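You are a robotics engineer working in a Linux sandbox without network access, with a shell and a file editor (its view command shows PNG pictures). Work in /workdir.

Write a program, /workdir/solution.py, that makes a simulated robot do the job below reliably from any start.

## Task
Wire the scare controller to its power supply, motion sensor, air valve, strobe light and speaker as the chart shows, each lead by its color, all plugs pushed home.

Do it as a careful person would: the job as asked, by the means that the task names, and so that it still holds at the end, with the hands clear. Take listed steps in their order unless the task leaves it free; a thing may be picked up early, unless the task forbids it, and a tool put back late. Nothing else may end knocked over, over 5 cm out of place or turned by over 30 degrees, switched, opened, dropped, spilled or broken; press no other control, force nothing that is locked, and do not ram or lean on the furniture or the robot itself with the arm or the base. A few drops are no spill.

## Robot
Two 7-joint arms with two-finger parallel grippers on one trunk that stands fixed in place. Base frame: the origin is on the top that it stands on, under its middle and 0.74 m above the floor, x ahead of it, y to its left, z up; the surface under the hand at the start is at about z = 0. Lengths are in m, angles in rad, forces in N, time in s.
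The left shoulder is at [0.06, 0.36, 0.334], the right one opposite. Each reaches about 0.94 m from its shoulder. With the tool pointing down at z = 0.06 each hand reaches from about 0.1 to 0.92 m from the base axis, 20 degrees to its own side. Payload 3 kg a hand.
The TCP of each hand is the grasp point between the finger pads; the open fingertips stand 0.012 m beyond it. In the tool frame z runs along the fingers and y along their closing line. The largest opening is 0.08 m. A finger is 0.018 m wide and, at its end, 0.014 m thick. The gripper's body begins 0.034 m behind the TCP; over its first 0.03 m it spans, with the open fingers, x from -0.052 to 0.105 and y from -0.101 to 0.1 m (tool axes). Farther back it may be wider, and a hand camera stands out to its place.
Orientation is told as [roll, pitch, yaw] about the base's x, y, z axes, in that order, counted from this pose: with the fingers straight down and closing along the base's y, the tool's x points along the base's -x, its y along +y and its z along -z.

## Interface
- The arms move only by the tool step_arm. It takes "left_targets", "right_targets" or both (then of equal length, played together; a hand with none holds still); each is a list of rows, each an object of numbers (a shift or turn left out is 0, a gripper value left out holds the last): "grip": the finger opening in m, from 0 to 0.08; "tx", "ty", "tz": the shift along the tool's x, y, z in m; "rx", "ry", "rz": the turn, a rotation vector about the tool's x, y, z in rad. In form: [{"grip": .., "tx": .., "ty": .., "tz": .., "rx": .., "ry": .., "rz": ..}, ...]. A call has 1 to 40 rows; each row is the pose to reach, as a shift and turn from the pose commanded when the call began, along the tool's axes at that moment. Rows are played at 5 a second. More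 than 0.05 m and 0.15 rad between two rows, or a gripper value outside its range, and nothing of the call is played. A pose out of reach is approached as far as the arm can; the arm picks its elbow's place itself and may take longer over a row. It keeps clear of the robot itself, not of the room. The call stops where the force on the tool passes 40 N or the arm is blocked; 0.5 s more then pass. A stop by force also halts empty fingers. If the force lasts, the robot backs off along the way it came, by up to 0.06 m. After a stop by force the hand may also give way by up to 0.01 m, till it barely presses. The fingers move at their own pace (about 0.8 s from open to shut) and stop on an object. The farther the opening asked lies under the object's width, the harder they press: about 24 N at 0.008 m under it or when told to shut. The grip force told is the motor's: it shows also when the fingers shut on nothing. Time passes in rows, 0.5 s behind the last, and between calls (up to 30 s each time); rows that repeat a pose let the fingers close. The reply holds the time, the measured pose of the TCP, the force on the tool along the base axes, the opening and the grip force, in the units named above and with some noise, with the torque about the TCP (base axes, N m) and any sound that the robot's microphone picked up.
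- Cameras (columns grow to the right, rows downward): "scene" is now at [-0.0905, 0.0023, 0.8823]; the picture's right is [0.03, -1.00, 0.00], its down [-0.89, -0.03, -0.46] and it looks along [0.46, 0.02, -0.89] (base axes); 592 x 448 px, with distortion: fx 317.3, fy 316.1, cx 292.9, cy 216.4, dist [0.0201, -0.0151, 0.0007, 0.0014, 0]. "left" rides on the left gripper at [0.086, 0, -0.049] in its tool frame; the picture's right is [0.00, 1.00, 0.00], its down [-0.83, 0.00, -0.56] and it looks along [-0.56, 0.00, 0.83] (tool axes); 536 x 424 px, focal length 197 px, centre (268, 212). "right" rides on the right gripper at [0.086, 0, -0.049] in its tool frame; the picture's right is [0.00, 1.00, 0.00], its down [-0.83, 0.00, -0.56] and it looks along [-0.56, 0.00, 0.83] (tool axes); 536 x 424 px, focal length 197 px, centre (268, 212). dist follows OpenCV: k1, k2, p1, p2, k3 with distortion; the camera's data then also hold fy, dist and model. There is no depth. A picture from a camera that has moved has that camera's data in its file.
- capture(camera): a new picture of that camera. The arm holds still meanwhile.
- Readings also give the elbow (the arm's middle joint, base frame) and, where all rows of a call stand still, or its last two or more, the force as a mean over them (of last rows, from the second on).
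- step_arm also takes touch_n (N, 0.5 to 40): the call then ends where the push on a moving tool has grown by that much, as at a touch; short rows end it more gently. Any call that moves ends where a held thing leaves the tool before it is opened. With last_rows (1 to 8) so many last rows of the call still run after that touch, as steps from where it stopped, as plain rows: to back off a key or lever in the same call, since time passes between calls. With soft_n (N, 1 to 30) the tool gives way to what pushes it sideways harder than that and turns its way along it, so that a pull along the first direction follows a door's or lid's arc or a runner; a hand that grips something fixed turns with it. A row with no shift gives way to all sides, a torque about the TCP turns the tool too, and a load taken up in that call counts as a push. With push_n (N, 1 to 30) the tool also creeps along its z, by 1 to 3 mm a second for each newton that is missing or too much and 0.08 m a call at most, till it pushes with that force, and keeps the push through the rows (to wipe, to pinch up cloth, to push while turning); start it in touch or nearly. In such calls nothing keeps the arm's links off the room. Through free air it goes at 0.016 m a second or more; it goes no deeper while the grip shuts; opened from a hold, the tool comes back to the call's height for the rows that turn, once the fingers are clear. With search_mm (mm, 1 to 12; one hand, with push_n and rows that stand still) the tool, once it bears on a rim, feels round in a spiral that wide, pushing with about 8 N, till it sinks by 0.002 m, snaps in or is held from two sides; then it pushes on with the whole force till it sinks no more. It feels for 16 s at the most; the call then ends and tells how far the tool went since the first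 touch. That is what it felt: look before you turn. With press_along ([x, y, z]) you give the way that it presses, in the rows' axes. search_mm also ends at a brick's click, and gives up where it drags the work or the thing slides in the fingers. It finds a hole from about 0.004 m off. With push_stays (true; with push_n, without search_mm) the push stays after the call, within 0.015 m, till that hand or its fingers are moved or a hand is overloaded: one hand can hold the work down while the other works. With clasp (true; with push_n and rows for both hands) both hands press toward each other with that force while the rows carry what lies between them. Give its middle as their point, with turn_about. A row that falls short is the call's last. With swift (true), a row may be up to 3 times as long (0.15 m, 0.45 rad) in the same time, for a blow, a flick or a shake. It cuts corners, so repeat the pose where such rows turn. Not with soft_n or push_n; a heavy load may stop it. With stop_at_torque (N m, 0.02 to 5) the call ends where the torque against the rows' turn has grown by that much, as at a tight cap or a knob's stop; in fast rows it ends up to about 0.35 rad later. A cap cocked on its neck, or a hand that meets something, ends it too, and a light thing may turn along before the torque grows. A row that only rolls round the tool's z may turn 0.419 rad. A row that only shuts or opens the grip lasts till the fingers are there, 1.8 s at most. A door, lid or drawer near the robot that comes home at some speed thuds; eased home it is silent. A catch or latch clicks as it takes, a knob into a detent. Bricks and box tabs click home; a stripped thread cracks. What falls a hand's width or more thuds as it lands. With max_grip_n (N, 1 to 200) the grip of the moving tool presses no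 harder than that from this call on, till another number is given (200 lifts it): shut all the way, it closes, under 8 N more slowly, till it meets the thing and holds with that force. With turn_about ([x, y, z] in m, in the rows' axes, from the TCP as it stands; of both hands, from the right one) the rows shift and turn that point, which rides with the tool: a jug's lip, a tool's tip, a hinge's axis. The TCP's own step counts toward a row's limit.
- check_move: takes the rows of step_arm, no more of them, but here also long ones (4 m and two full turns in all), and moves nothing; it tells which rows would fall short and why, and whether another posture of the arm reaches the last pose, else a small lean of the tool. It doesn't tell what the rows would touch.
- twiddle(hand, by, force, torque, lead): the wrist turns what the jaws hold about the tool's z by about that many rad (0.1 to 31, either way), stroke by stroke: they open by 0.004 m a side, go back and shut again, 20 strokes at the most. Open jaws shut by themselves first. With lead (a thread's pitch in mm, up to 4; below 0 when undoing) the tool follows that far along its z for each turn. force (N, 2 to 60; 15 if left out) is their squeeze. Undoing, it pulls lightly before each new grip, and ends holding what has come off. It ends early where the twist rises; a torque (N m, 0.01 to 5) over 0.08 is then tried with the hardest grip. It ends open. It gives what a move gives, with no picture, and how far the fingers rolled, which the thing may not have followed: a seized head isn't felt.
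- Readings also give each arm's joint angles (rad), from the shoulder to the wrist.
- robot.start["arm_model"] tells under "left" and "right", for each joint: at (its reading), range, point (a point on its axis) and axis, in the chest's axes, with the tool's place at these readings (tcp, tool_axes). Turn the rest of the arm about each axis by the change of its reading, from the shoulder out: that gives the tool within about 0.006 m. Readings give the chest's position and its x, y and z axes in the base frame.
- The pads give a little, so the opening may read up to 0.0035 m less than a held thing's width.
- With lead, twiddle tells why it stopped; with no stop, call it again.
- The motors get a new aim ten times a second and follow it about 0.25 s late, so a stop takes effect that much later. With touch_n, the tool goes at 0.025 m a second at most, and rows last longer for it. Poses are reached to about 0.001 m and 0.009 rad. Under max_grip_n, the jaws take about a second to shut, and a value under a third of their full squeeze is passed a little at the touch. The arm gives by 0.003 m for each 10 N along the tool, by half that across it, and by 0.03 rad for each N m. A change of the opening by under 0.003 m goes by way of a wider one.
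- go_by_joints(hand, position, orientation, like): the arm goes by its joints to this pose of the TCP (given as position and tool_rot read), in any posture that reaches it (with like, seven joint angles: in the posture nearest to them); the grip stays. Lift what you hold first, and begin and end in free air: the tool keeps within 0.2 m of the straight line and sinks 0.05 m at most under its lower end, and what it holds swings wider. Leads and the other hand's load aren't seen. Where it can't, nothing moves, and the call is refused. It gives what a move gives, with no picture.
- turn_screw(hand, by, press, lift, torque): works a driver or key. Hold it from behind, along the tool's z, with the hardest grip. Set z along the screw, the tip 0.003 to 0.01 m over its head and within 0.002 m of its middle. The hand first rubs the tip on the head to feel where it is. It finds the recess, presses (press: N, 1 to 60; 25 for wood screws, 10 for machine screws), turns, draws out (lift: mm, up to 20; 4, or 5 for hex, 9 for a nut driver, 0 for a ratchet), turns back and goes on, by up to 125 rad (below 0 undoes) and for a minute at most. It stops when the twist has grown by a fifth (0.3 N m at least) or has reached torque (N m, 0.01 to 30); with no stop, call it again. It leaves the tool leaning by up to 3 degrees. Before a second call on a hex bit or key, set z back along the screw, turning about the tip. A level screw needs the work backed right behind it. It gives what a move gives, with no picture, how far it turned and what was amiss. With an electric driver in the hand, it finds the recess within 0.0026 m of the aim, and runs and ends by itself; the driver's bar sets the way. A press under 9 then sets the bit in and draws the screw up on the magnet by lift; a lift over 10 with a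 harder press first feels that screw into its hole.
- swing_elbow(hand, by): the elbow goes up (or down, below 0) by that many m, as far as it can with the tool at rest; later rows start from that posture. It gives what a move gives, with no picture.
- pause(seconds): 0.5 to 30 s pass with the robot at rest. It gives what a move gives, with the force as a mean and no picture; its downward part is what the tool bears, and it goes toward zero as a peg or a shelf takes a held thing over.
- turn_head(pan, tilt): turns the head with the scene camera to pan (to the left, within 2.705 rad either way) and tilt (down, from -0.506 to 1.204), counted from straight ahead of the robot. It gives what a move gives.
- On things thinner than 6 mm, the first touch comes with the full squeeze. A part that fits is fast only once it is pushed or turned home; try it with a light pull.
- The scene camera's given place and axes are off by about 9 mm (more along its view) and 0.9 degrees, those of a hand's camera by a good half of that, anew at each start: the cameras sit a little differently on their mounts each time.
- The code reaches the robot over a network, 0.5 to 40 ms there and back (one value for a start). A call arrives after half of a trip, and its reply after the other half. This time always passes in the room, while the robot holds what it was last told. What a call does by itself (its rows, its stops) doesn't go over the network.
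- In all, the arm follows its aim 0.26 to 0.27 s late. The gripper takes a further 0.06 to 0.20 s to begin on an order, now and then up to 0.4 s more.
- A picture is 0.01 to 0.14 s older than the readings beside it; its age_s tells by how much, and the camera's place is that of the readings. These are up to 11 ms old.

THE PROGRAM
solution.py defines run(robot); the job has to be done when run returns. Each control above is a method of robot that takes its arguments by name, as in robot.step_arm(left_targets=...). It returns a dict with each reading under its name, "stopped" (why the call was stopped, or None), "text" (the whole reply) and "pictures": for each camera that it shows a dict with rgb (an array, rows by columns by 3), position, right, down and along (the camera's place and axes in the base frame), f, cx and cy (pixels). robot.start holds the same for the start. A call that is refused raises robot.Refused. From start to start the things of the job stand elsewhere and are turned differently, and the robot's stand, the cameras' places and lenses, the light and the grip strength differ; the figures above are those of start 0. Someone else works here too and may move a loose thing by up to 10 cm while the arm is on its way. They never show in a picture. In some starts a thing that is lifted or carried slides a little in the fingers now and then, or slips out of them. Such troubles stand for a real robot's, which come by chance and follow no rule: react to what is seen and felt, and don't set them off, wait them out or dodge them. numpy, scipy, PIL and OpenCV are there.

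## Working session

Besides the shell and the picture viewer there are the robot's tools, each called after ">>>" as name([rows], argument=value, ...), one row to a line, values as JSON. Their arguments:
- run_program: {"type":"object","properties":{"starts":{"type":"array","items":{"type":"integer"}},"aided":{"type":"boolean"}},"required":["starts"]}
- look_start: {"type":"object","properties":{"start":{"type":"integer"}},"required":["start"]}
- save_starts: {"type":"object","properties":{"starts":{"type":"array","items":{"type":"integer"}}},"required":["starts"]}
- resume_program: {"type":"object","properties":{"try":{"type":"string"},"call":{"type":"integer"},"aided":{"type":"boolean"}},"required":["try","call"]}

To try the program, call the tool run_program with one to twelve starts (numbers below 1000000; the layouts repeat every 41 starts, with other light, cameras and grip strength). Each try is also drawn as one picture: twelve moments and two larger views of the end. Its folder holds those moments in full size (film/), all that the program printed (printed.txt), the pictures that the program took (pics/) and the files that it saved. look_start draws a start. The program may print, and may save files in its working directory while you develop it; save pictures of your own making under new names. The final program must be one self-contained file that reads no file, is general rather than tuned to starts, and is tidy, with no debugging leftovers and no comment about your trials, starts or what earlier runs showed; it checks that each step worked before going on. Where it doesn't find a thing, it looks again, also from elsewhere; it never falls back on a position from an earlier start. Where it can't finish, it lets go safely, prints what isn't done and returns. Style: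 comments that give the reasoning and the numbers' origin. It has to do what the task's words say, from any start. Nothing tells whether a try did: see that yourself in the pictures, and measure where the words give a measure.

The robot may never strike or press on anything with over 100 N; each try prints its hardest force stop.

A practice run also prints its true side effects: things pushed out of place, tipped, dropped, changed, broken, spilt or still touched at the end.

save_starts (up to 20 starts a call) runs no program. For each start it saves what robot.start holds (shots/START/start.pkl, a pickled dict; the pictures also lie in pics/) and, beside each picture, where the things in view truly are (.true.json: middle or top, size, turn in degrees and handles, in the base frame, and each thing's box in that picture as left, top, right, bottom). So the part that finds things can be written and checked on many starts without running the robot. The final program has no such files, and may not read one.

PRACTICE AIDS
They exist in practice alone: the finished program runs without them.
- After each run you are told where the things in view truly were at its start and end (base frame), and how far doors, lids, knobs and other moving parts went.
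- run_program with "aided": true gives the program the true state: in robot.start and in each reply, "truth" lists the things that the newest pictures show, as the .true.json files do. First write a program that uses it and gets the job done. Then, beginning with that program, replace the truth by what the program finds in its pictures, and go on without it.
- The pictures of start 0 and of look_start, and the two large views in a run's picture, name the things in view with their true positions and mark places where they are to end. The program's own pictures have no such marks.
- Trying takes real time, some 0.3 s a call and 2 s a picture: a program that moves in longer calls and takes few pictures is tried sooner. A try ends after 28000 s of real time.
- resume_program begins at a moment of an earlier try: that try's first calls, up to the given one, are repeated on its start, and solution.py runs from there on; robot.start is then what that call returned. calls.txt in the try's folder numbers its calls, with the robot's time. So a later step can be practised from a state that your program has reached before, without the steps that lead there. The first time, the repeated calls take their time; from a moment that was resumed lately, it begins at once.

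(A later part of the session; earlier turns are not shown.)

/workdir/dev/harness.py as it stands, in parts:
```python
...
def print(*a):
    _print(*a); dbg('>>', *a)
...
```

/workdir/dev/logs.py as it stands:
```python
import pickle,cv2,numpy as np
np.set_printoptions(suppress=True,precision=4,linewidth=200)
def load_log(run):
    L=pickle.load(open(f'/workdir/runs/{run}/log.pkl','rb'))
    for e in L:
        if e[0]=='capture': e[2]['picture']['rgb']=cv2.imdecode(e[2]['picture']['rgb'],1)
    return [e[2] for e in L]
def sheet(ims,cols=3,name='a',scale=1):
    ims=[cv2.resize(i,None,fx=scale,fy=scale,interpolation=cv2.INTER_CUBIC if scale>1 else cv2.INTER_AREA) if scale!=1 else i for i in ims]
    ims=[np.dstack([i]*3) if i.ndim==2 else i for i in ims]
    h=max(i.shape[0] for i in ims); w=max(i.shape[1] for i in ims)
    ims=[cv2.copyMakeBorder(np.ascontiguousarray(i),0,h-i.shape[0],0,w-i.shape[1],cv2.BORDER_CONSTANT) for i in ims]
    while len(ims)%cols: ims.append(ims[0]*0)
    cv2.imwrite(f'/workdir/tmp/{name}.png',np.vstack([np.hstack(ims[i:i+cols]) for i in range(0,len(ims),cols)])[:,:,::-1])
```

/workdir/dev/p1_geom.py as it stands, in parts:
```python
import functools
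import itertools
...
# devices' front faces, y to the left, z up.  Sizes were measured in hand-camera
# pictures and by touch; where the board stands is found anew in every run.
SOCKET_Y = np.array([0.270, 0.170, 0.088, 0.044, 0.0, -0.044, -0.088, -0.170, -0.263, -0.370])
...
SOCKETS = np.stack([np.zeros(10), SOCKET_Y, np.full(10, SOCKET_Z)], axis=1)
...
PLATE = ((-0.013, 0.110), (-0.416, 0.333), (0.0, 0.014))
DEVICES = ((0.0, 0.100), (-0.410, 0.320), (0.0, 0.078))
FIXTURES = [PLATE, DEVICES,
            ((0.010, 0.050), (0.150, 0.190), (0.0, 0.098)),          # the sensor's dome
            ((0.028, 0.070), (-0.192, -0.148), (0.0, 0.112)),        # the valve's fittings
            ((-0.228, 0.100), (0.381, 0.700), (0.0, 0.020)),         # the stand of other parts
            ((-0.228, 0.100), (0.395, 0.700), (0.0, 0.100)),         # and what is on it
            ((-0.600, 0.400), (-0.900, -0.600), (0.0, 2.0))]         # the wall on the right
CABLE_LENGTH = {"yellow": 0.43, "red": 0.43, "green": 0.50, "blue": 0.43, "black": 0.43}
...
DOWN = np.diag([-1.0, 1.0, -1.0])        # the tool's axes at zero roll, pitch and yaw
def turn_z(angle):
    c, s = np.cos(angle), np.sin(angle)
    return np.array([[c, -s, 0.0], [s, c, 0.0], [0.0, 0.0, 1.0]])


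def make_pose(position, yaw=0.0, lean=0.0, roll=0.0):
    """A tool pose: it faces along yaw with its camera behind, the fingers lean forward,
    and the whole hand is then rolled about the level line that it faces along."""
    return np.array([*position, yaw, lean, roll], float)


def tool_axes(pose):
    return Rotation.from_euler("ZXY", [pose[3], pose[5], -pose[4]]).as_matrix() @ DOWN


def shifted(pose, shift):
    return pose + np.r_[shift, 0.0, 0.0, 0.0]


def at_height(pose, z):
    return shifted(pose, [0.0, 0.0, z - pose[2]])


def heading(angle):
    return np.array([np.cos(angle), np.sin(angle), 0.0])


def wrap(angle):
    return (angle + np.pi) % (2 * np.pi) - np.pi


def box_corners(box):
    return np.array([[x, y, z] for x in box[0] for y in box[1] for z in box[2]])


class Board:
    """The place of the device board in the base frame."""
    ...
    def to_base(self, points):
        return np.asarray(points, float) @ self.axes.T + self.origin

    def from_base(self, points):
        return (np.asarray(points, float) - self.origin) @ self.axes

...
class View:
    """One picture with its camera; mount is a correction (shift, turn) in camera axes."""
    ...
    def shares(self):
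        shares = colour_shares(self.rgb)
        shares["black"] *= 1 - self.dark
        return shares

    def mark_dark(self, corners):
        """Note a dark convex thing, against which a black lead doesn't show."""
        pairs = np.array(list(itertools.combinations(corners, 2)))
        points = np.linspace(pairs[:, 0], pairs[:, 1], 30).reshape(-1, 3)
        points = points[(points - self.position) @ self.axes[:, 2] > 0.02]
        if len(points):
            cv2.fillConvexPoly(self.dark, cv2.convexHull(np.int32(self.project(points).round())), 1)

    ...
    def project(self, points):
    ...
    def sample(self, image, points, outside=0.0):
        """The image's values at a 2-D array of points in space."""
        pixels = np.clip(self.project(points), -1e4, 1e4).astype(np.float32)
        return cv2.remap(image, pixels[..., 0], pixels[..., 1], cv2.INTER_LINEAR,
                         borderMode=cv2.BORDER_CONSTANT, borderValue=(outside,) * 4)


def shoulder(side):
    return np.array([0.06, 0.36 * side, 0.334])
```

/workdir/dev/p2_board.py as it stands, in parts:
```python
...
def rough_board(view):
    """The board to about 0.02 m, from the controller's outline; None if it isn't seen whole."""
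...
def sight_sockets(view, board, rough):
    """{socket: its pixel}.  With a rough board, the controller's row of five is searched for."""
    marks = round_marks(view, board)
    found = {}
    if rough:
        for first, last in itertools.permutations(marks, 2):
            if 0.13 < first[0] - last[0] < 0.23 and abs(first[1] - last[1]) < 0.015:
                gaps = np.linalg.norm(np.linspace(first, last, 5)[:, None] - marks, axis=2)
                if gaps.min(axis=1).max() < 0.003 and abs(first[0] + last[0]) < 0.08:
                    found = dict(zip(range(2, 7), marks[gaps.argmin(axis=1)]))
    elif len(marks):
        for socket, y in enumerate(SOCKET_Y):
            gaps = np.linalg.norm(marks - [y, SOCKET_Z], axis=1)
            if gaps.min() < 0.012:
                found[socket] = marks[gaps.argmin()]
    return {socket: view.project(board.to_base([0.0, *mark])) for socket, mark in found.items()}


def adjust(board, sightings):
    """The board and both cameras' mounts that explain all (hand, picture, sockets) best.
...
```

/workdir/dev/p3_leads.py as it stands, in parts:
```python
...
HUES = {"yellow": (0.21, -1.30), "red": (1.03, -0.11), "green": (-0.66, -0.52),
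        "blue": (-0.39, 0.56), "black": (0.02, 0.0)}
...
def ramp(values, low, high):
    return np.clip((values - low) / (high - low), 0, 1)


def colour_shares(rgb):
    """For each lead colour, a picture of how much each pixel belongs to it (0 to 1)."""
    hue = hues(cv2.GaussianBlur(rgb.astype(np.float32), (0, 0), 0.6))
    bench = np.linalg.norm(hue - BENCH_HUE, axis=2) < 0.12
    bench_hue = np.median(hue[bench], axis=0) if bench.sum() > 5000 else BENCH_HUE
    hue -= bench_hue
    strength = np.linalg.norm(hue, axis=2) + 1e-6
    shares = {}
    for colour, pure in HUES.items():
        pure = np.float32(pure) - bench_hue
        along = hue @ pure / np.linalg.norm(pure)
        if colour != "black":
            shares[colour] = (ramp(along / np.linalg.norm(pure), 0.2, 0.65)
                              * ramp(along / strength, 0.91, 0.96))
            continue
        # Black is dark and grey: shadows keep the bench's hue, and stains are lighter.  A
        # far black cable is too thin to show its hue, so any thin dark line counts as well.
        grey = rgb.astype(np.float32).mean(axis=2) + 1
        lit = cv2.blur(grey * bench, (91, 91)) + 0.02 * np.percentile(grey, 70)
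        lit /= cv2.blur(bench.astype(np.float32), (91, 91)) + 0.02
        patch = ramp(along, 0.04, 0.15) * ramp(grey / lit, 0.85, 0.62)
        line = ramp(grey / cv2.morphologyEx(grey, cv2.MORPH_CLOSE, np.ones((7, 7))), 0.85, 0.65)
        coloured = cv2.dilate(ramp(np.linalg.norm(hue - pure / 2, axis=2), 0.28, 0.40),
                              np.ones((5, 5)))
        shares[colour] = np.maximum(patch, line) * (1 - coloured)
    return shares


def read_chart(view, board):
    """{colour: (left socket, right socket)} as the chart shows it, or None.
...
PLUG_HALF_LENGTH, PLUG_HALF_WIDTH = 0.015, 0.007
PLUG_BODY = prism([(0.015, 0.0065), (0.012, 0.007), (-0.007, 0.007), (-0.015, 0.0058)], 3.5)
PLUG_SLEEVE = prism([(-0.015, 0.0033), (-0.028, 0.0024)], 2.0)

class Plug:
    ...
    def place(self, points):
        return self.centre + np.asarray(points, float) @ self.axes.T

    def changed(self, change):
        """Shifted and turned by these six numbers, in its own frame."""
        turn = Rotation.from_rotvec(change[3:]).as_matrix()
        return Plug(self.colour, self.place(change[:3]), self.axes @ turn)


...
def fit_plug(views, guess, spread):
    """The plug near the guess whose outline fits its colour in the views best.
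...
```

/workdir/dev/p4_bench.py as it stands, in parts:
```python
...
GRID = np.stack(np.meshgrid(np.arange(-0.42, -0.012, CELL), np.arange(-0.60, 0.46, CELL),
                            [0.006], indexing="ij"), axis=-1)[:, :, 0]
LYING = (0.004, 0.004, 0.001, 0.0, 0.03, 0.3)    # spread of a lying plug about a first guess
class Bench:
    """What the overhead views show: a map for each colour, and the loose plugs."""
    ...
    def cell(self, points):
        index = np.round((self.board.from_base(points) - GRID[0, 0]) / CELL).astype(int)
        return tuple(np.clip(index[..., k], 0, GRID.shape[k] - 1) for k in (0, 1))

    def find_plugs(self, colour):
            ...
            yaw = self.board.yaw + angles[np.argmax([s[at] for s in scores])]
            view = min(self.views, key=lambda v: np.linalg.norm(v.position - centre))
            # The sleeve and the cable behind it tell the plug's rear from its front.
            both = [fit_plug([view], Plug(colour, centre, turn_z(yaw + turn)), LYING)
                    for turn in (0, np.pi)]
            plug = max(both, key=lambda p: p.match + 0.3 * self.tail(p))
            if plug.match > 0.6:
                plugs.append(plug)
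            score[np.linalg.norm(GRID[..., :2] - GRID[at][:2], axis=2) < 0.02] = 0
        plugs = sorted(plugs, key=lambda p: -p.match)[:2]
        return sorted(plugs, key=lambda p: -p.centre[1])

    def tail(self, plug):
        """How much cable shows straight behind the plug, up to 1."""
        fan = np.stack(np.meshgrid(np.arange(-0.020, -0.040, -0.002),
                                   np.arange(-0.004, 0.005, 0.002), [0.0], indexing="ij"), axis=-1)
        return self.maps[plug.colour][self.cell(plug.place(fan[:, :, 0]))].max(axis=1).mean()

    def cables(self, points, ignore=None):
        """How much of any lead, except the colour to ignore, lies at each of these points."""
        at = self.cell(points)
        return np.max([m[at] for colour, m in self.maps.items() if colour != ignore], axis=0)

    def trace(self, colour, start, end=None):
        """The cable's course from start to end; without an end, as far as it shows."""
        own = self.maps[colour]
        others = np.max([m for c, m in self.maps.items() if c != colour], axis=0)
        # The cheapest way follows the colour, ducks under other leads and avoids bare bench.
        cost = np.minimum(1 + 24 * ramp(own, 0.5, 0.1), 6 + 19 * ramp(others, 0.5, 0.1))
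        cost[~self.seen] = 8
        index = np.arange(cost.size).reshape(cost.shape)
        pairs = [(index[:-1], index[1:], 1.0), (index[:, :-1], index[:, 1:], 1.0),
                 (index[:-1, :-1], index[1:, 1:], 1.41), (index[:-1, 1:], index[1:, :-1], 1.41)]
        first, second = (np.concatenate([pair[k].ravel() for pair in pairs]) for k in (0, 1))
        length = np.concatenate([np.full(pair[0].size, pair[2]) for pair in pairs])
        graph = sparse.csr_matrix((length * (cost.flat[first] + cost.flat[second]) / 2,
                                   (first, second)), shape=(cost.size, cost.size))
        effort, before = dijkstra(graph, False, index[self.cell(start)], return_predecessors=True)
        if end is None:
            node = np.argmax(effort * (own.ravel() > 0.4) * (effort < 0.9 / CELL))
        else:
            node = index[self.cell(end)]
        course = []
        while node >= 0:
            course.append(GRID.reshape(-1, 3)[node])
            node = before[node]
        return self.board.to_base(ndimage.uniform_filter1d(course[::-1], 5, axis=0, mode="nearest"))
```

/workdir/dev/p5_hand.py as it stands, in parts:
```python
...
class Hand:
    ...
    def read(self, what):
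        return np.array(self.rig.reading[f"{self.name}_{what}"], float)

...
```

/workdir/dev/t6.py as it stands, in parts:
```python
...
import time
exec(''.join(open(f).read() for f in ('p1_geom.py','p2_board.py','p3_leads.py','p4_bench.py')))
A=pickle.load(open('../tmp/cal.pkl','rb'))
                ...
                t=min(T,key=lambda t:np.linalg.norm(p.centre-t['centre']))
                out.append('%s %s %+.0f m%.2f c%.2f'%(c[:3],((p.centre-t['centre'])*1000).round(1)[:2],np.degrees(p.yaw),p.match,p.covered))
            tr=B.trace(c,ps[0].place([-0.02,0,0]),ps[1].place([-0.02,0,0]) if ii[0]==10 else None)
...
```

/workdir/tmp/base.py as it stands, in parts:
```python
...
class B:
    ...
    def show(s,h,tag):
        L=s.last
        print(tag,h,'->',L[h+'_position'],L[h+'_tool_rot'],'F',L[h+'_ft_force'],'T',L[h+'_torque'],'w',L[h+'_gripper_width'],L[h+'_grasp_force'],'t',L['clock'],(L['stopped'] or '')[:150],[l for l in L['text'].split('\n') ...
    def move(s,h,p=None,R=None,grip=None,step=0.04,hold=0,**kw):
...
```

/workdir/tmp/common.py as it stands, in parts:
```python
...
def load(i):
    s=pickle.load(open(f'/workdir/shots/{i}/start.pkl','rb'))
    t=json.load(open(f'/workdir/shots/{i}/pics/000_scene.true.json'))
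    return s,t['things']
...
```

View /workdir/tmp/a.png

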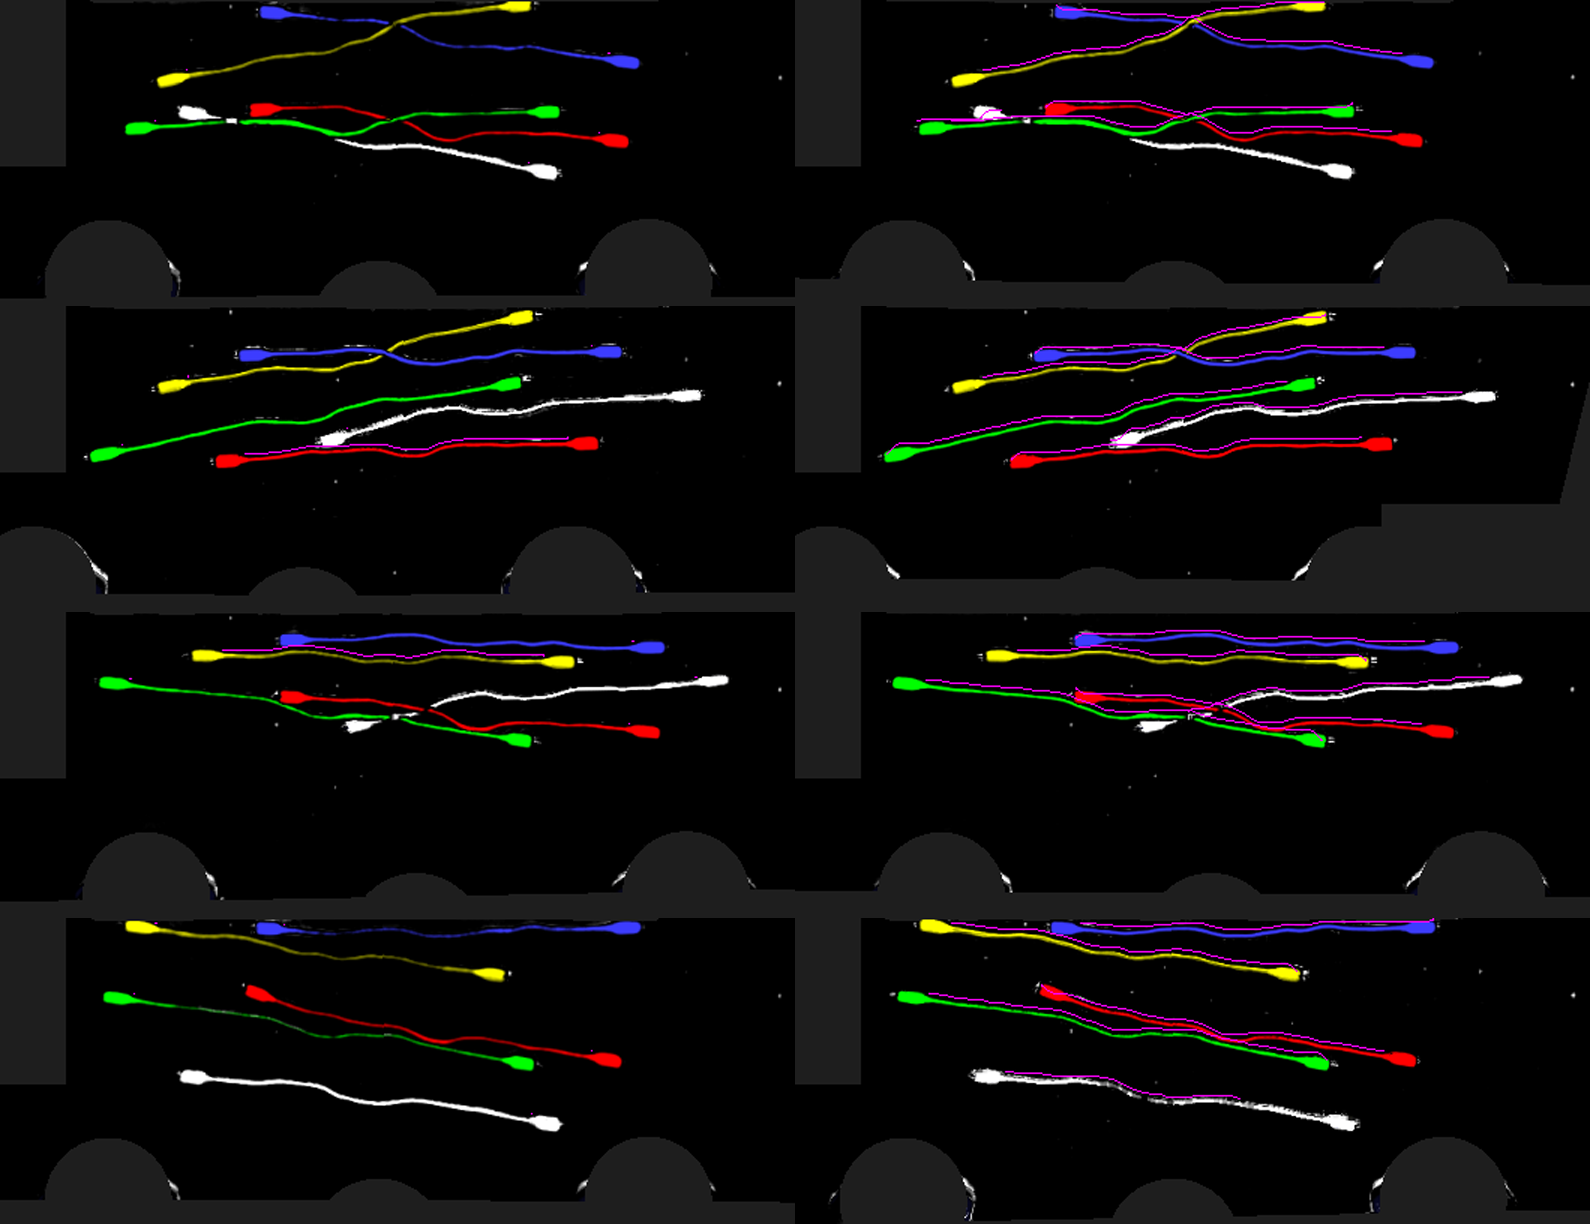

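```bash
cd /workdir/dev; python3 - <<'E'
s=open('p3_leads.py').read()
s=s.replace('''            shares[colour] = (ramp(along / np.linalg.norm(pure), 0.2, 0.65)
                              * ramp(along / strength, 0.91, 0.96))
''','''            likeness = 0.91 if colour == "yellow" else 0.80  # orange lies close to yellow
            shares[colour] = (ramp(along / np.linalg.norm(pure), 0.17, 0.70)
                              * ramp(along / strength, likeness, likeness + 0.05))
''')
open('p3_leads.py','w').write(s)
s=open('p4_bench.py').read()
s=s.replace('''            score[np.linalg.norm(GRID[..., :2] - GRID[at][:2], axis=2) < 0.02] = 0
''','''            for spot in (centre, *plug.place([[0.008, 0, 0], [-0.008, 0, 0], [-0.022, 0, 0]])):
                score[np.linalg.norm((GRID - self.board.from_base(spot))[..., :2], axis=2) < 0.011] = 0
''').replace("ramp(own, 0.5, 0.1), 6 + 19 * ramp(others, 0.5, 0.1)","ramp(own, 0.3, 0.05), 5 + 20 * ramp(others, 0.3, 0.05)").replace("(own.ravel() > 0.4)","(own.ravel() > 0.3)")
s=s.replace('''        return np.max([m[at] for colour, m in self.maps.items() if colour != ignore], axis=0)''','''        return ramp(np.max([m[at] for c, m in self.maps.items() if c != ignore], axis=0), 0.1, 0.4)''')
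s=s.replace('''        return self.maps[plug.colour][self.cell(plug.place(fan[:, :, 0]))].max(axis=1).mean()''','''        own = self.maps[plug.colour][self.cell(plug.place(fan[:, :, 0]))]
        return ramp(own.max(axis=1), 0.1, 0.4).mean()''')
open('p4_bench.py','w').write(s)
E
python3 t6.py
cat > t7.py <<'E'
from logs import *
exec(''.join(open(f).read() for f in ('p1_geom.py','p2_board.py','p3_leads.py','p4_bench.py')))
A=pickle.load(open('../tmp/cal.pkl','rb'))
ims=[]
for (b,M,S),run in zip(A,('009_start3','009_start16','009_start20','009_start24')):
    L=load_log(run)
    for t in L[0]['truth']:
        if not t['name'].endswith('plug'): continue
        for i in (3,4,5,6,7,8,9,13,14,15,16,17,18,19):
            v=View(L[i]['picture'],M[L[i]['camera']]); c=np.array(t['centre']); d=c-v.position
            if abs(d[1])<0.02 and np.linalg.norm(d)<0.17 and 30<v.project(c)[1]<250:
                a=np.radians(t['yaw']); R=turn_z(a+np.pi/2)
                Y,X=np.meshgrid(np.arange(.015,-.015,-.0002),np.arange(-.04,.04,.0002),indexing='ij')
                im=cv2.convertScaleAbs(v.sample(v.rgb,c+np.stack([X,Y,0*X],-1)@R.T),alpha=1.6)
                im[:12,::25]=255; im[:20,::50]=255;im[-12:,::25]=255; im[::4,200]=255; ims.append(im)
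print(len(ims)); sheet(ims[:20],4)
E
python3 t7.py
```

```text
009_start3 1.4 0.2 yel [ 0.  -3.4] +102 m0.76 c0.00; yel [-0.1  2.8] -85 m0.73 c0.00; red [-1.  -1.1] +95 m0.78 c0.00; red [-0.7 -0.2] -95 m0.82 c0.00; gre [-0.2 -3.4] +94 m0.83 c0.00; gre [-0.7  2.2] -89 m0.81 c0.00; blu [-0.7 -0.9] +85 m0.76 c0.00; blu [-0.2  0. ] -98 m0.80 c0.00; bla [-0.9 -0.2] +79 m0.83 c0.00; bla [ 0.4 -0.3] -100 m0.83 c0.00
4Traceback (most recent call last):
  File "/workdir/dev/t6.py", line 23, in <module>
    r,cc=B.cell(tr); im[r+4,cc]=(255,0,255)
                     ~~^^^^^^^^
IndexError: index 204 is out of bounds for axis 0 with size 204
```

View /workdir/tmp/a.png

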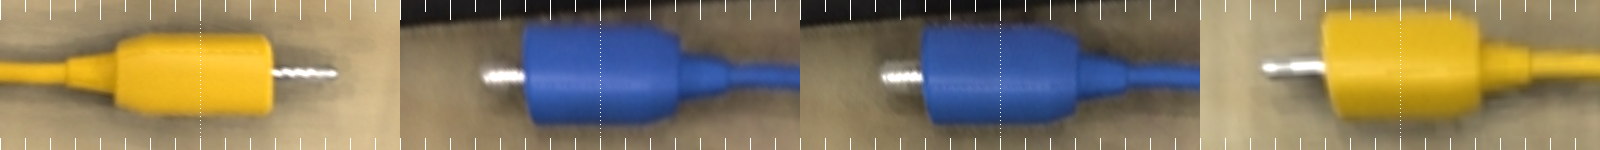

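```bash
cd /workdir; grep -h -i -E "snap|touch|search" runs/005_start0/printed.txt runs/006_start0/printed.txt | cut -c1-520 | head -14
```

```text
move [ 0.435  -0.0415  0.0508] left -> [0.4324, -0.0429, 0.0505] [-0.003, -0.26, 0.0] F [-8.2, -1.5, 1.0] T [-0.04, 0.06, -0.01] w 0.0136 23.9 t 116.5  ['heard: snap', 'stops so far: 3, the hardest at 40 N']
```

```bash
cd /workdir/dev; sed -i 's/(-0.028, 0.0024)/(-0.026, 0.0024)/' p3_leads.py
cat > p5_hand.py <<'E'


# ---------------------------------------------------------------- moving
class Trouble(Exception):
    """A step did not work out; the bench is looked at anew."""


class Hand:
    """One arm.  Every move is reckoned from the measured pose, so errors don't add up."""

    def __init__(self, job, name, side):
        self.job, self.robot, self.name, self.side = job, job.robot, name, side
        self.mount = np.zeros(6)
        self.yaw = 0.0                   # counted on through half turns, like the wrist joint

    def read(self, what):
        return np.array(self.job.reading[f"{self.name}_{what}"], float)

    @property
    def pose(self):
        yaw, roll, pitch = Rotation.from_euler("xyz", self.read("tool_rot")).as_euler("ZXY")
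        return make_pose(self.read("position"), self.yaw + wrap(yaw - self.yaw), -pitch, roll)

    @property
    def width(self):
        return float(self.read("gripper_width"))

    def reaches(self, pose, margin=0.0):
        """A quick judgement from the arm's model: the wrist is 0.207 m up the tool and 0.088 m
        aside, 0.213 to 0.719 m from the shoulder, and rolls 2.08 rad out and 3.65 rad in."""
        axes = tool_axes(pose)
        arm = pose[:3] - 0.207 * axes[:, 2] - shoulder(self.side)
        x, y, z = arm @ axes
        span = np.hypot(np.hypot(x, y) - 0.088, z)
        roll = self.side * (np.arctan2(arm[1], arm[0]) - pose[3])
        return 0.232 + margin < span < 0.708 - margin and -1.95 < roll < 3.5

    def rows(self, poses, grip=None):
        start = self.pose
        axes = tool_axes(start)
        rows = []
        for pose in poses:
            shift = axes.T @ (pose[:3] - start[:3])
            turn = Rotation.from_matrix(axes.T @ tool_axes(pose)).as_rotvec()
            row = dict(zip(("tx", "ty", "tz", "rx", "ry", "rz"), map(float, np.r_[shift, turn])))
            if grip is not None:
                row["grip"] = float(grip)
            rows.append(row)
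        return {self.name + "_targets": rows}

    def path(self, waypoints, step, turn):
        poses, last = [], self.pose
        for pose in waypoints:
            change = pose - last
            count = max(np.linalg.norm(change[:3]) / step, np.linalg.norm(change[3:]) / turn, 1)
            poses += list(np.linspace(last, pose, int(np.ceil(count)) + 1)[1:])
            last = pose
        return poses

    def can_follow(self, *waypoints):
        try:
            reply = self.robot.check_move(**self.rows(self.path(waypoints, 0.25, 1.0)))
        except self.robot.Refused:
            return False
        return "fall short" not in reply["text"]

    def play(self, poses, grip=None, **options):
        """One call; tells whether it ran to its end."""
        reply = self.job.reading = self.robot.step_arm(**self.rows(poses, grip), **options)
        self.yaw = poses[-1][3]
        self.yaw = self.pose[3]
        return not reply["stopped"] and "out of reach" not in reply["text"]

    def try_move(self, *waypoints, grip=None, step=0.04, hold=0, **options):
        poses = self.path(waypoints, step, 0.125) + [waypoints[-1]] * hold
        while poses:
            # A call has 40 rows at most, and its rotation vectors must stay under half a turn.
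            turned = np.cumsum(np.linalg.norm(np.diff([self.pose, *poses], axis=0)[:, 3:], axis=1))
            count = min(40, np.searchsorted(turned, 2.7))
            if not self.play(poses[:count], grip, **options):
                return False
            poses = poses[count:]
        return True

    def move(self, *waypoints, **options):
        if not self.try_move(*waypoints, **options):
            raise Trouble(self.job.reading["stopped"] or "a pose is out of reach")

    def settle(self, pose, within=0.0006):
        """The arm arrives up to 2 mm off; short moves take that out."""
        for _ in range(3):
            if np.linalg.norm(self.pose[:3] - pose[:3]) > within:
                self.move(pose)

    def grip(self, opening):
        self.play([self.pose], opening)

    def look(self):
        view = View(self.robot.capture(camera=self.name)["pictures"][self.name], self.mount)
        if self.job.board:
            for box in (PLATE, DEVICES):
                view.mark_dark(self.job.board.to_base(box_corners(box)))
        pose, inner = self.pose, self.width / 2
        for side in (1, -1):
            pad = ((-0.0095, 0.0095), (side * (inner - 0.001), side * (inner + 0.015)), (-0.012, 0.0125))
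            view.mark_dark(pose[:3] + box_corners(pad) @ tool_axes(pose).T)
        return view
E
cat > p6_plan.py <<'E'


# ---------------------------------------------------------------- planning
LEAN = 0.26          # lifts the hand's front over the devices, and keeps its camera off the bench
CARRY_Z = 0.105      # the hand and a held plug pass over the devices
STAND_OFF = 0.020    # from a plug's body to the device before the push: the longer pins are 14 mm
ACROSS, REVERSED, ALONG, CABLE = "across", "reversed", "along", "cable"
HELD_WIDTH = {ACROSS: (0.0110, 0.0156), REVERSED: (0.0110, 0.0156), ALONG: (0.022, 0.035),
              CABLE: (-1.0, 0.0055)}


@functools.lru_cache(None)
def hand_outline(opening):
    """Points on the hand's underside, in tool axes."""
    inner = opening / 2

    def patch(xs, ys, z):
        return [(x, side * y, z) for x in xs for y in ys for side in (1, -1)]

    return np.array(
        patch((-0.009, 0.0, 0.009), inner + np.array([0.0, 0.007, 0.014]), 0.012)    # fingertips
        + patch((-0.009, 0.009), [inner + 0.016], -0.008)
        + patch((-0.011, 0.011), [inner + 0.022], -0.02)
        + patch((-0.018, 0.018), np.linspace(0.0, 0.101, 11), -0.034)                # palm
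        + patch((-0.032, 0.032), np.linspace(0.0, 0.104, 5), -0.06)
        + patch([-0.052], (0.0, 0.02), -0.045)                                       # its nose
        + patch(np.linspace(0.03, 0.104, 7), (0.0, 0.012, 0.024), -0.036))           # camera


class Obstacles:
    """Boxes that stand on the bench, each turned about the vertical."""

    def __init__(self, board, filled, plugs):
        self.boxes = []
        for box in FIXTURES:
            self.add(board.origin, board.yaw, box)
        for socket in filled:            # with the stiff first piece of its cable
            self.add(board.socket(socket), board.yaw, ((-0.05, 0.0), (-0.008, 0.008), (0, 0.0495)))
        for side in (1, -1):             # the arms' bases, with the room that they are given
            self.add(shoulder(side), 0.0, ((-0.2, 0.095), (-0.095, 0.095), (0, 0.4)))
        self.add(np.zeros(3), 0.0, ((-0.2, 0.06), (-0.055, 0.055), (0, 1.0)))        # the mast
        for plug in plugs:
            top = plug.centre[2] + 0.008
            self.add(plug.centre, plug.yaw, ((-0.016, 0.016), (-0.0078, 0.0078), (0, top)))
            self.add(plug.centre, plug.yaw, ((-0.028, 0.028), (-0.003, 0.003), (0, top - 0.005)))
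        self.boxes = np.array(self.boxes)

    def add(self, origin, yaw, box):
        middle = origin + turn_z(yaw) @ np.mean(box, axis=1)
        self.boxes.append([*middle[:2], np.cos(yaw), np.sin(yaw), *np.ptp(box[:2], axis=1) / 2, box[2][1]])

    def gap(self, pose, opening):
        """The least room between the hand and any of them; below 0 they touch."""
        points = pose[:3] + hand_outline(opening) @ tool_axes(pose).T
        x, y, cos, sin, half_x, half_y, top = self.boxes.T[:, :, None]
        dx, dy = points[:, 0] - x, points[:, 1] - y
        return np.maximum.reduce([abs(dx * cos + dy * sin) - half_x,
                                  abs(dy * cos - dx * sin) - half_y, points[:, 2] - top]).min()


@dataclasses.dataclass
class Grasp:
    """One way to take a plug, or its cable.

    ACROSS takes the body by its sides with the pin ahead: only so can it be plugged in.  The
    hand is 0.2 m long in the way it closes, so next to the board or in a crowd that doesn't
    fit; then the plug is first laid elsewhere, taken REVERSED, ALONG its body or by its CABLE.
    """
    hand: Hand
    kind: str
    turn: float                          # from the plug's heading to the tool's
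    lean: float
    opening: float
    low: float = 0.0015                  # from the plug's underside up to the fingertips
    aside: float = 0.0                   # shifts the fingers across the plug
    cost: float = 0.0

    def pose(self, plug, near):
        """The pose in which the fingers shut; near is a yaw that settles the whole turns."""
        yaw = near + wrap(plug.yaw + self.turn - near)
        pose = make_pose(plug.place([0.0, self.aside, 0.0]), yaw, self.lean)
        if self.kind == ALONG:           # the fingertips pass just over the pin and the sleeve
            back = 0.0157
        else:
            radius = 0.002 if self.kind == CABLE else PLUG_HALF_WIDTH
            back = 0.012 + (self.low - radius + 0.009 * np.sin(self.lean)) / np.cos(self.lean)
        return shifted(pose, -back * tool_axes(pose)[:, 2])


@dataclasses.dataclass
class Step:
    """Take the thing (a plug, or a spot on its cable); then plug it in, or lay it down."""
    cost: float
    grasp: Grasp
    thing: Plug
    yaw: float                           # of the tool as it takes hold
    socket: int
    place: np.ndarray = None             # the tool's pose for laying it down
    roll: float = 0.0                    # of the tool at the socket


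def socket_pose(board, socket, held, gap, roll):
    """The tool's pose with the held plug (given in tool axes) level and gap short of home."""
    lean = np.clip(np.arctan2(held.axes[2, 0], -held.axes[0, 0]), 0.05, 0.5)
    pose = make_pose(board.socket(socket), board.yaw, lean, roll)
    pin = tool_axes(pose) @ held.place([PLUG_HALF_LENGTH + 0.006, 0.0, 0.0])
    return shifted(pose, (0.006 - gap) * heading(board.yaw) - pin)


def in_tool_axes(plug, pose):
    axes = tool_axes(pose)
    return Plug(plug.colour, (plug.centre - pose[:3]) @ axes, axes.T @ plug.axes)


class Planner:
    """Chooses the next step for one plug, given the bench as it lies."""

    def __init__(self, job, bench, plug, socket):
        self.job, self.board, self.bench, self.plug, self.socket = job, job.board, bench, plug, socket
        self.loose = [p for plugs in bench.plugs.values() for p in plugs if p is not plug]
        self.obstacles = Obstacles(self.board, job.filled, self.loose)
        left, right = job.wiring[plug.colour]
        self.side = 1 if socket == left else -1
        self.mate = right if socket == left else left
        # The lead's far end: the other socket, the other plug, or out of sight.
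        self.anchored = self.mate in job.filled
        self.far_end = next((p.centre for p in self.loose if p.colour == plug.colour), None)
        if self.anchored:
            self.far_end = self.board.socket(self.mate) - 0.04 * heading(self.board.yaw)
        self.ways_in = {(hand, lean): roll for hand in job.hands for lean in (LEAN, 0.17, 0.35, 0.09)
                        if (roll := self.roll_at_socket(hand, lean)) is not None}

    def roll_at_socket(self, hand, lean):
        """The least roll about the pin with which this hand reaches the socket, or None."""
        flat = Plug(None, [0.0, 0.0, PLUG_HALF_WIDTH], np.eye(3))
        held = in_tool_axes(flat, Grasp(hand, ACROSS, 0.0, lean, 0.0).pose(flat, 0.0))
        for roll in -hand.side * np.arange(0.0, 0.25, 0.04):
            poses = [socket_pose(self.board, self.socket, held, gap, roll) for gap in (0, STAND_OFF)]
            if all(hand.reaches(p) and self.obstacles.gap(p, 0.024) > 0.002 for p in poses):
                return roll
        return None

    def mishaps(self, *key):
        return self.job.mishaps[(self.socket, *key)]

    def holds(self, grasp, thing, margin=0.0):
        """The tool's poses (they differ by whole turns) in which this grasp is clear to make."""
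        # A cable lies easiest if its plug is turned to the board from its own side.
        poses = [grasp.pose(thing, self.side * np.pi / 2 + turns) for turns in (0, -self.side * 2 * np.pi)]
        poses = [pose for pose in poses if grasp.hand.reaches(pose, margin)]
        least = margin + (0.0 if grasp.kind == ALONG else 0.0015)
        return poses if poses and self.obstacles.gap(poses[0], grasp.opening) > least else []

    def in_the_way(self, grasp, thing):
        """How much cable (0 to 1) lies where the fingers come down and close."""
        pose = grasp.pose(thing, 0.0)
        inner = {ALONG: 0.014, CABLE: 0.0}.get(grasp.kind, 0.0105)
        across = np.arange(inner, grasp.opening / 2 + 0.016, 0.002)
        points = np.array([(x, side * y, 0.012) for x in np.arange(-0.01, 0.011, 0.002)
                           for y in across for side in (1, -1)])
        own = thing.colour if grasp.kind in (ALONG, CABLE) else None
        return min(1.0, 8 * self.bench.cables(pose[:3] + points @ tool_axes(pose).T, own).mean())

    def rate(self, grasp, thing):
        """The grasp's steps without their sequel, with what speaks against them as cost."""
        poses = self.holds(grasp, thing)
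        if not poses:
            return []
        # Fingertips 4.5 mm up pass over a lying cable, but hold less of the plug.
        high = grasp.kind == ALONG or grasp.low > 0.004
        cost = (grasp.cost + (0.4 if high else 2.0) * self.in_the_way(grasp, thing)
                + 0.3 * (self.obstacles.gap(poses[0], grasp.opening) < 0.003)
                + 0.1 * (grasp.hand is not self.job.hand)
                + 0.5 * self.mishaps(grasp.kind) + 0.5 * self.mishaps(grasp.kind, grasp.hand))
        if grasp.kind != CABLE and thing.covered > 0.05:
            cost += 2.0
        return [Step(cost, grasp, thing, pose[3], self.socket) for pose in poses]

    @staticmethod
    def by_the_sides(hand, kind, lean):
        turn = 0.0 if kind == ACROSS else np.pi
        return [Grasp(hand, kind, turn, lean, opening, low, aside,
                      abs(lean - LEAN) + 0.12 * (low > 0.002) + 0.06 * (opening < 0.025) + 20 * abs(aside))
                for opening, aside in ((0.028, 0.0), (0.022, 0.0), (0.024, 0.002), (0.024, -0.002))
                for low in (0.0015, 0.0045)]

    def plug_in(self):
        """The best step that takes the plug straight to its socket, or None."""
        steps = []
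        for (hand, lean), roll in self.ways_in.items():
            for grasp in self.by_the_sides(hand, ACROSS, lean):
                for step in self.rate(grasp, self.plug):
                    step.roll = roll
                    step.cost += abs(roll) + 0.6 * (self.side * step.yaw < -np.pi / 2)
                    steps.append(step)
        return min(steps, key=lambda step: step.cost, default=None)

    def ready(self, centre, yaw):
        """Whether a plug that lay there could be taken to its socket, with room to spare."""
        plug = Plug(None, centre, turn_z(yaw))
        return any(self.holds(Grasp(hand, ACROSS, 0.0, lean, 0.034), plug, 0.008)
                   for hand, lean in self.ways_in if lean == LEAN or (hand, LEAN) not in self.ways_in)

    def spots(self, trailing):
        """(cost, centre, yaw) of places to lay the plug down, the cheapest first."""
        plug = self.plug
        grid = np.mgrid[-0.34:-0.09:0.015, -0.40:0.35:0.015].reshape(2, -1).T
        centres = self.board.to_base(np.c_[grid, np.full(len(grid), PLUG_HALF_WIDTH)])
        shift = (centres - plug.centre)[:, :2]
        distance = np.linalg.norm(shift, axis=1)
        if trailing:                     # a dragged plug ends up pointing back the way it came
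            yaws = np.arctan2(-shift[:, 1], -shift[:, 0])[:, None]
            cost = np.where(distance < 0.06, 9.0, 0.0)[:, None]
        else:
            turns = np.linspace(-0.9, 0.9, 7)
            yaws = np.tile(plug.yaw + turns, (len(centres), 1))
            cost = 0.35 * abs(turns) + np.where(distance < 0.03, 9.0, 0.0)[:, None]
        cost = cost + 2.0 * distance[:, None]
        if self.far_end is not None:
            span = np.linalg.norm((centres - self.far_end)[:, :2], axis=1)
            pushed = np.linalg.norm((plug.centre - self.far_end)[:2]) - span
            taut = self.anchored & (span > CABLE_LENGTH[plug.colour] - 0.07)
            cost += (2.0 * np.maximum(pushed - 0.03, 0) * (not self.anchored) + 9.0 * taut)[:, None]
        along = np.stack([np.cos(yaws), np.sin(yaws), 0 * yaws], axis=-1)
        aside = np.cross([0.0, 0.0, 1.0], along)
        under = [self.bench.cables(centres[:, None] + x * along + y * aside, plug.colour)
                 for x in (-0.024, -0.012, 0.0, 0.012, 0.024) for y in np.arange(-0.028, 0.029, 0.004)]
        cost += 5.0 * np.mean(under, axis=0)
        for other in self.loose:
            cost += 9.0 * (np.linalg.norm(centres - other.centre, axis=1) < 0.04)[:, None]
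        for flat in np.argsort(cost, axis=None):
            at = np.unravel_index(flat, cost.shape)
            if cost[at] > 5.0:
                return
            centre, yaw = centres[at[0]], yaws[at]
            # Let go, the springy cable turns the plug part of the way back to where it would
            # point by itself; a lead bends over some 0.25 m when its end is moved sideways.
            free = yaw if trailing else plug.yaw + np.arctan((centre - plug.centre) @ plug.axes[:, 1] / 0.25)
            back = 0.6 * wrap(free - yaw)
            if all(self.ready(centre, yaw + turn) for turn in (min(back, 0) - 0.15, max(back, 0) + 0.15)):
                yield cost[at], centre, yaw

    def first_holds(self):
        """The best step, still without its place, of each sort of grasp."""
        steps, plug = [], self.plug
        for hand in self.job.hands:
            sorts = [self.by_the_sides(hand, kind, lean) for kind in (ACROSS, REVERSED) for lean in (LEAN, 0.09)]
            sorts += [[Grasp(hand, ALONG, turn, lean, 0.040, aside=aside, cost=0.3 + 0.2 * lean + 20 * abs(aside))
                       for lean in (0.09, 0.25, 0.33, 0.40) for aside in (0.0, 0.002, -0.002)]
                      for turn in (np.pi / 2, -np.pi / 2)]
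            for grasps in sorts if plug.match else []:
                rated = [step for grasp in grasps for step in self.rate(grasp, plug)]
                steps += [(step, 0.0) for step in sorted(rated, key=lambda step: step.cost)[:1]]
        course = self.bench.trace(plug.colour, plug.place([-0.025, 0.0, 0.0]), self.far_end)
        length = 0.025 + np.r_[0, np.cumsum(np.linalg.norm(np.diff(course, axis=0), axis=1))]
        own = self.bench.maps[plug.colour][self.bench.cell(course)]
        rated = []
        for i in range(6, len(course) - 6, 3):
            # Behind a plug in its socket the cable hangs in the air for about 0.1 m.
            if own[i - 3:i + 4].min() < 0.15 or (self.anchored and length[-1] - length[i] < 0.11):
                continue
            dx, dy, _ = course[i - 5] - course[i + 5]
            spot = Plug(plug.colour, [*course[i, :2], 0.002], turn_z(np.arctan2(dy, dx)))
            for hand, turn in itertools.product(self.job.hands, (0.0, np.pi)):
                grasp = Grasp(hand, CABLE, turn, 0.0, 0.02, 0.0005, cost=0.8 + 3.0 * length[i])
                rated += [(step, length[i]) for step in self.rate(grasp, spot)]
        return steps + sorted(rated, key=lambda pair: pair[0].cost)[:12]

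    def lay_elsewhere(self):
        """The best step that brings the plug to where it can be taken to its socket, or None."""
        spots = {trailing: list(itertools.islice(self.spots(trailing), 60)) for trailing in (False, True)}
        best = None
        for step, behind in self.first_holds():
            for cost, centre, yaw in spots[behind > 0.075]:
                if best and step.cost + cost >= best.cost:
                    break
                height = [0.0, 0.0, PLUG_HALF_WIDTH - 0.002] if behind else 0.0
                laid = Plug(None, centre - behind * heading(yaw) - height, turn_z(yaw))
                place = step.grasp.pose(laid, step.yaw)
                spare = CABLE_LENGTH[self.plug.colour] - behind - 0.05
                if behind and self.anchored and np.linalg.norm(laid.centre - self.far_end) > spare:
                    continue
                if step.grasp.hand.reaches(place, 0.005) and self.obstacles.gap(place, step.grasp.opening) > 0.003:
                    best = dataclasses.replace(step, cost=step.cost + cost, place=place)
                    break
        return best

    def best_step(self):
        """Plug it in if that is easy; each move that it has had makes the choice less choosy."""
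        direct = self.plug_in() if self.plug.match else None
        if direct and direct.cost < 0.8 + 0.4 * self.mishaps("moved"):
            return direct
        moved = self.lay_elsewhere()
        if moved:
            moved.cost += 0.8 + 0.3 * self.mishaps("moved")
        return min(filter(None, (direct, moved)), key=lambda step: step.cost, default=None)
E
sed -i 's/^import functools/import collections\nimport dataclasses\nimport functools/' p1_geom.py
cat > p7_job.py <<'E'


# ---------------------------------------------------------------- the job
DOWNWARD = -0.594    # at this lean the hand's camera looks straight down


class Job:
    def __init__(self, robot):
        self.robot, self.reading = robot, robot.start
        self.hands = [Hand(self, "left", 1), Hand(self, "right", -1)]
        self.hand = None                 # the one at work; the other waits up at its side
        self.board = self.wiring = self.colour = None
        self.filled = set()              # the sockets whose plugs have snapped in
        self.mishaps = collections.Counter()

    # ---- getting about
    def over_board(self, x, y, z, yaw=0.0, lean=0.0):
        return make_pose(self.board.to_base([x, y, z]), self.board.yaw + yaw, lean)

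    def park(self, hand):
        pose = hand.pose
        rise = [at_height(pose, 0.16)] if pose[2] < 0.15 else []
        middle = make_pose([0.40, np.clip(pose[1], -0.2, 0.2) / 2, 0.32])
        hand.move(*rise, *[middle] * bool(pose[1] * hand.side < 0.1),
                  make_pose([0.50, 0.36 * hand.side, 0.55]), step=0.048)

    def use(self, hand):
        """Only one arm at a time is over the bench, mostly on the other's side: there it has
        room to lean and turn, while close to its own base it has not."""
        if hand is not self.hand:
            if self.hand:
                self.park(self.hand)
            self.hand = hand
            hand.move(make_pose([0.42, 0.06 * hand.side, 0.30]), step=0.048)

    def look_from(self, pose, hold=2):
        self.hand.try_move(pose, grip=0.08, hold=hold)
        return self.hand.look()

    # ---- learning the place
    def find_board(self):
        for hand in self.hands:
            self.park(hand)
        self.board = rough_board(View(self.robot.start["pictures"]["scene"]))
        for pan in (0.0, 0.4, -0.4):
            if self.board is None:
                self.reading = self.robot.turn_head(pan=pan, tilt=1.05)
                self.board = rough_board(View(self.robot.capture(camera="scene")["pictures"]["scene"]))
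        if self.board is None:
            raise Trouble("the controller is not in sight")

    def calibrate(self):
        """Measure the board and each hand camera's true mount on the empty sockets.  A mount's
        shift shows only when the hand turns, hence the slanted views."""
        sightings = []

        def sight(pose, rough=False):
            view = self.look_from(pose, hold=3)
            sockets = sight_sockets(view, self.board, rough)
            if len(sockets) >= 3:
                sightings.append((self.hand.name, view.picture, sockets))
                self.board, mounts, miss = adjust(self.board, sightings)
                dbg("sockets", list(sockets), self.board.origin, self.board.yaw, mounts[self.hand.name] * 1000, miss)
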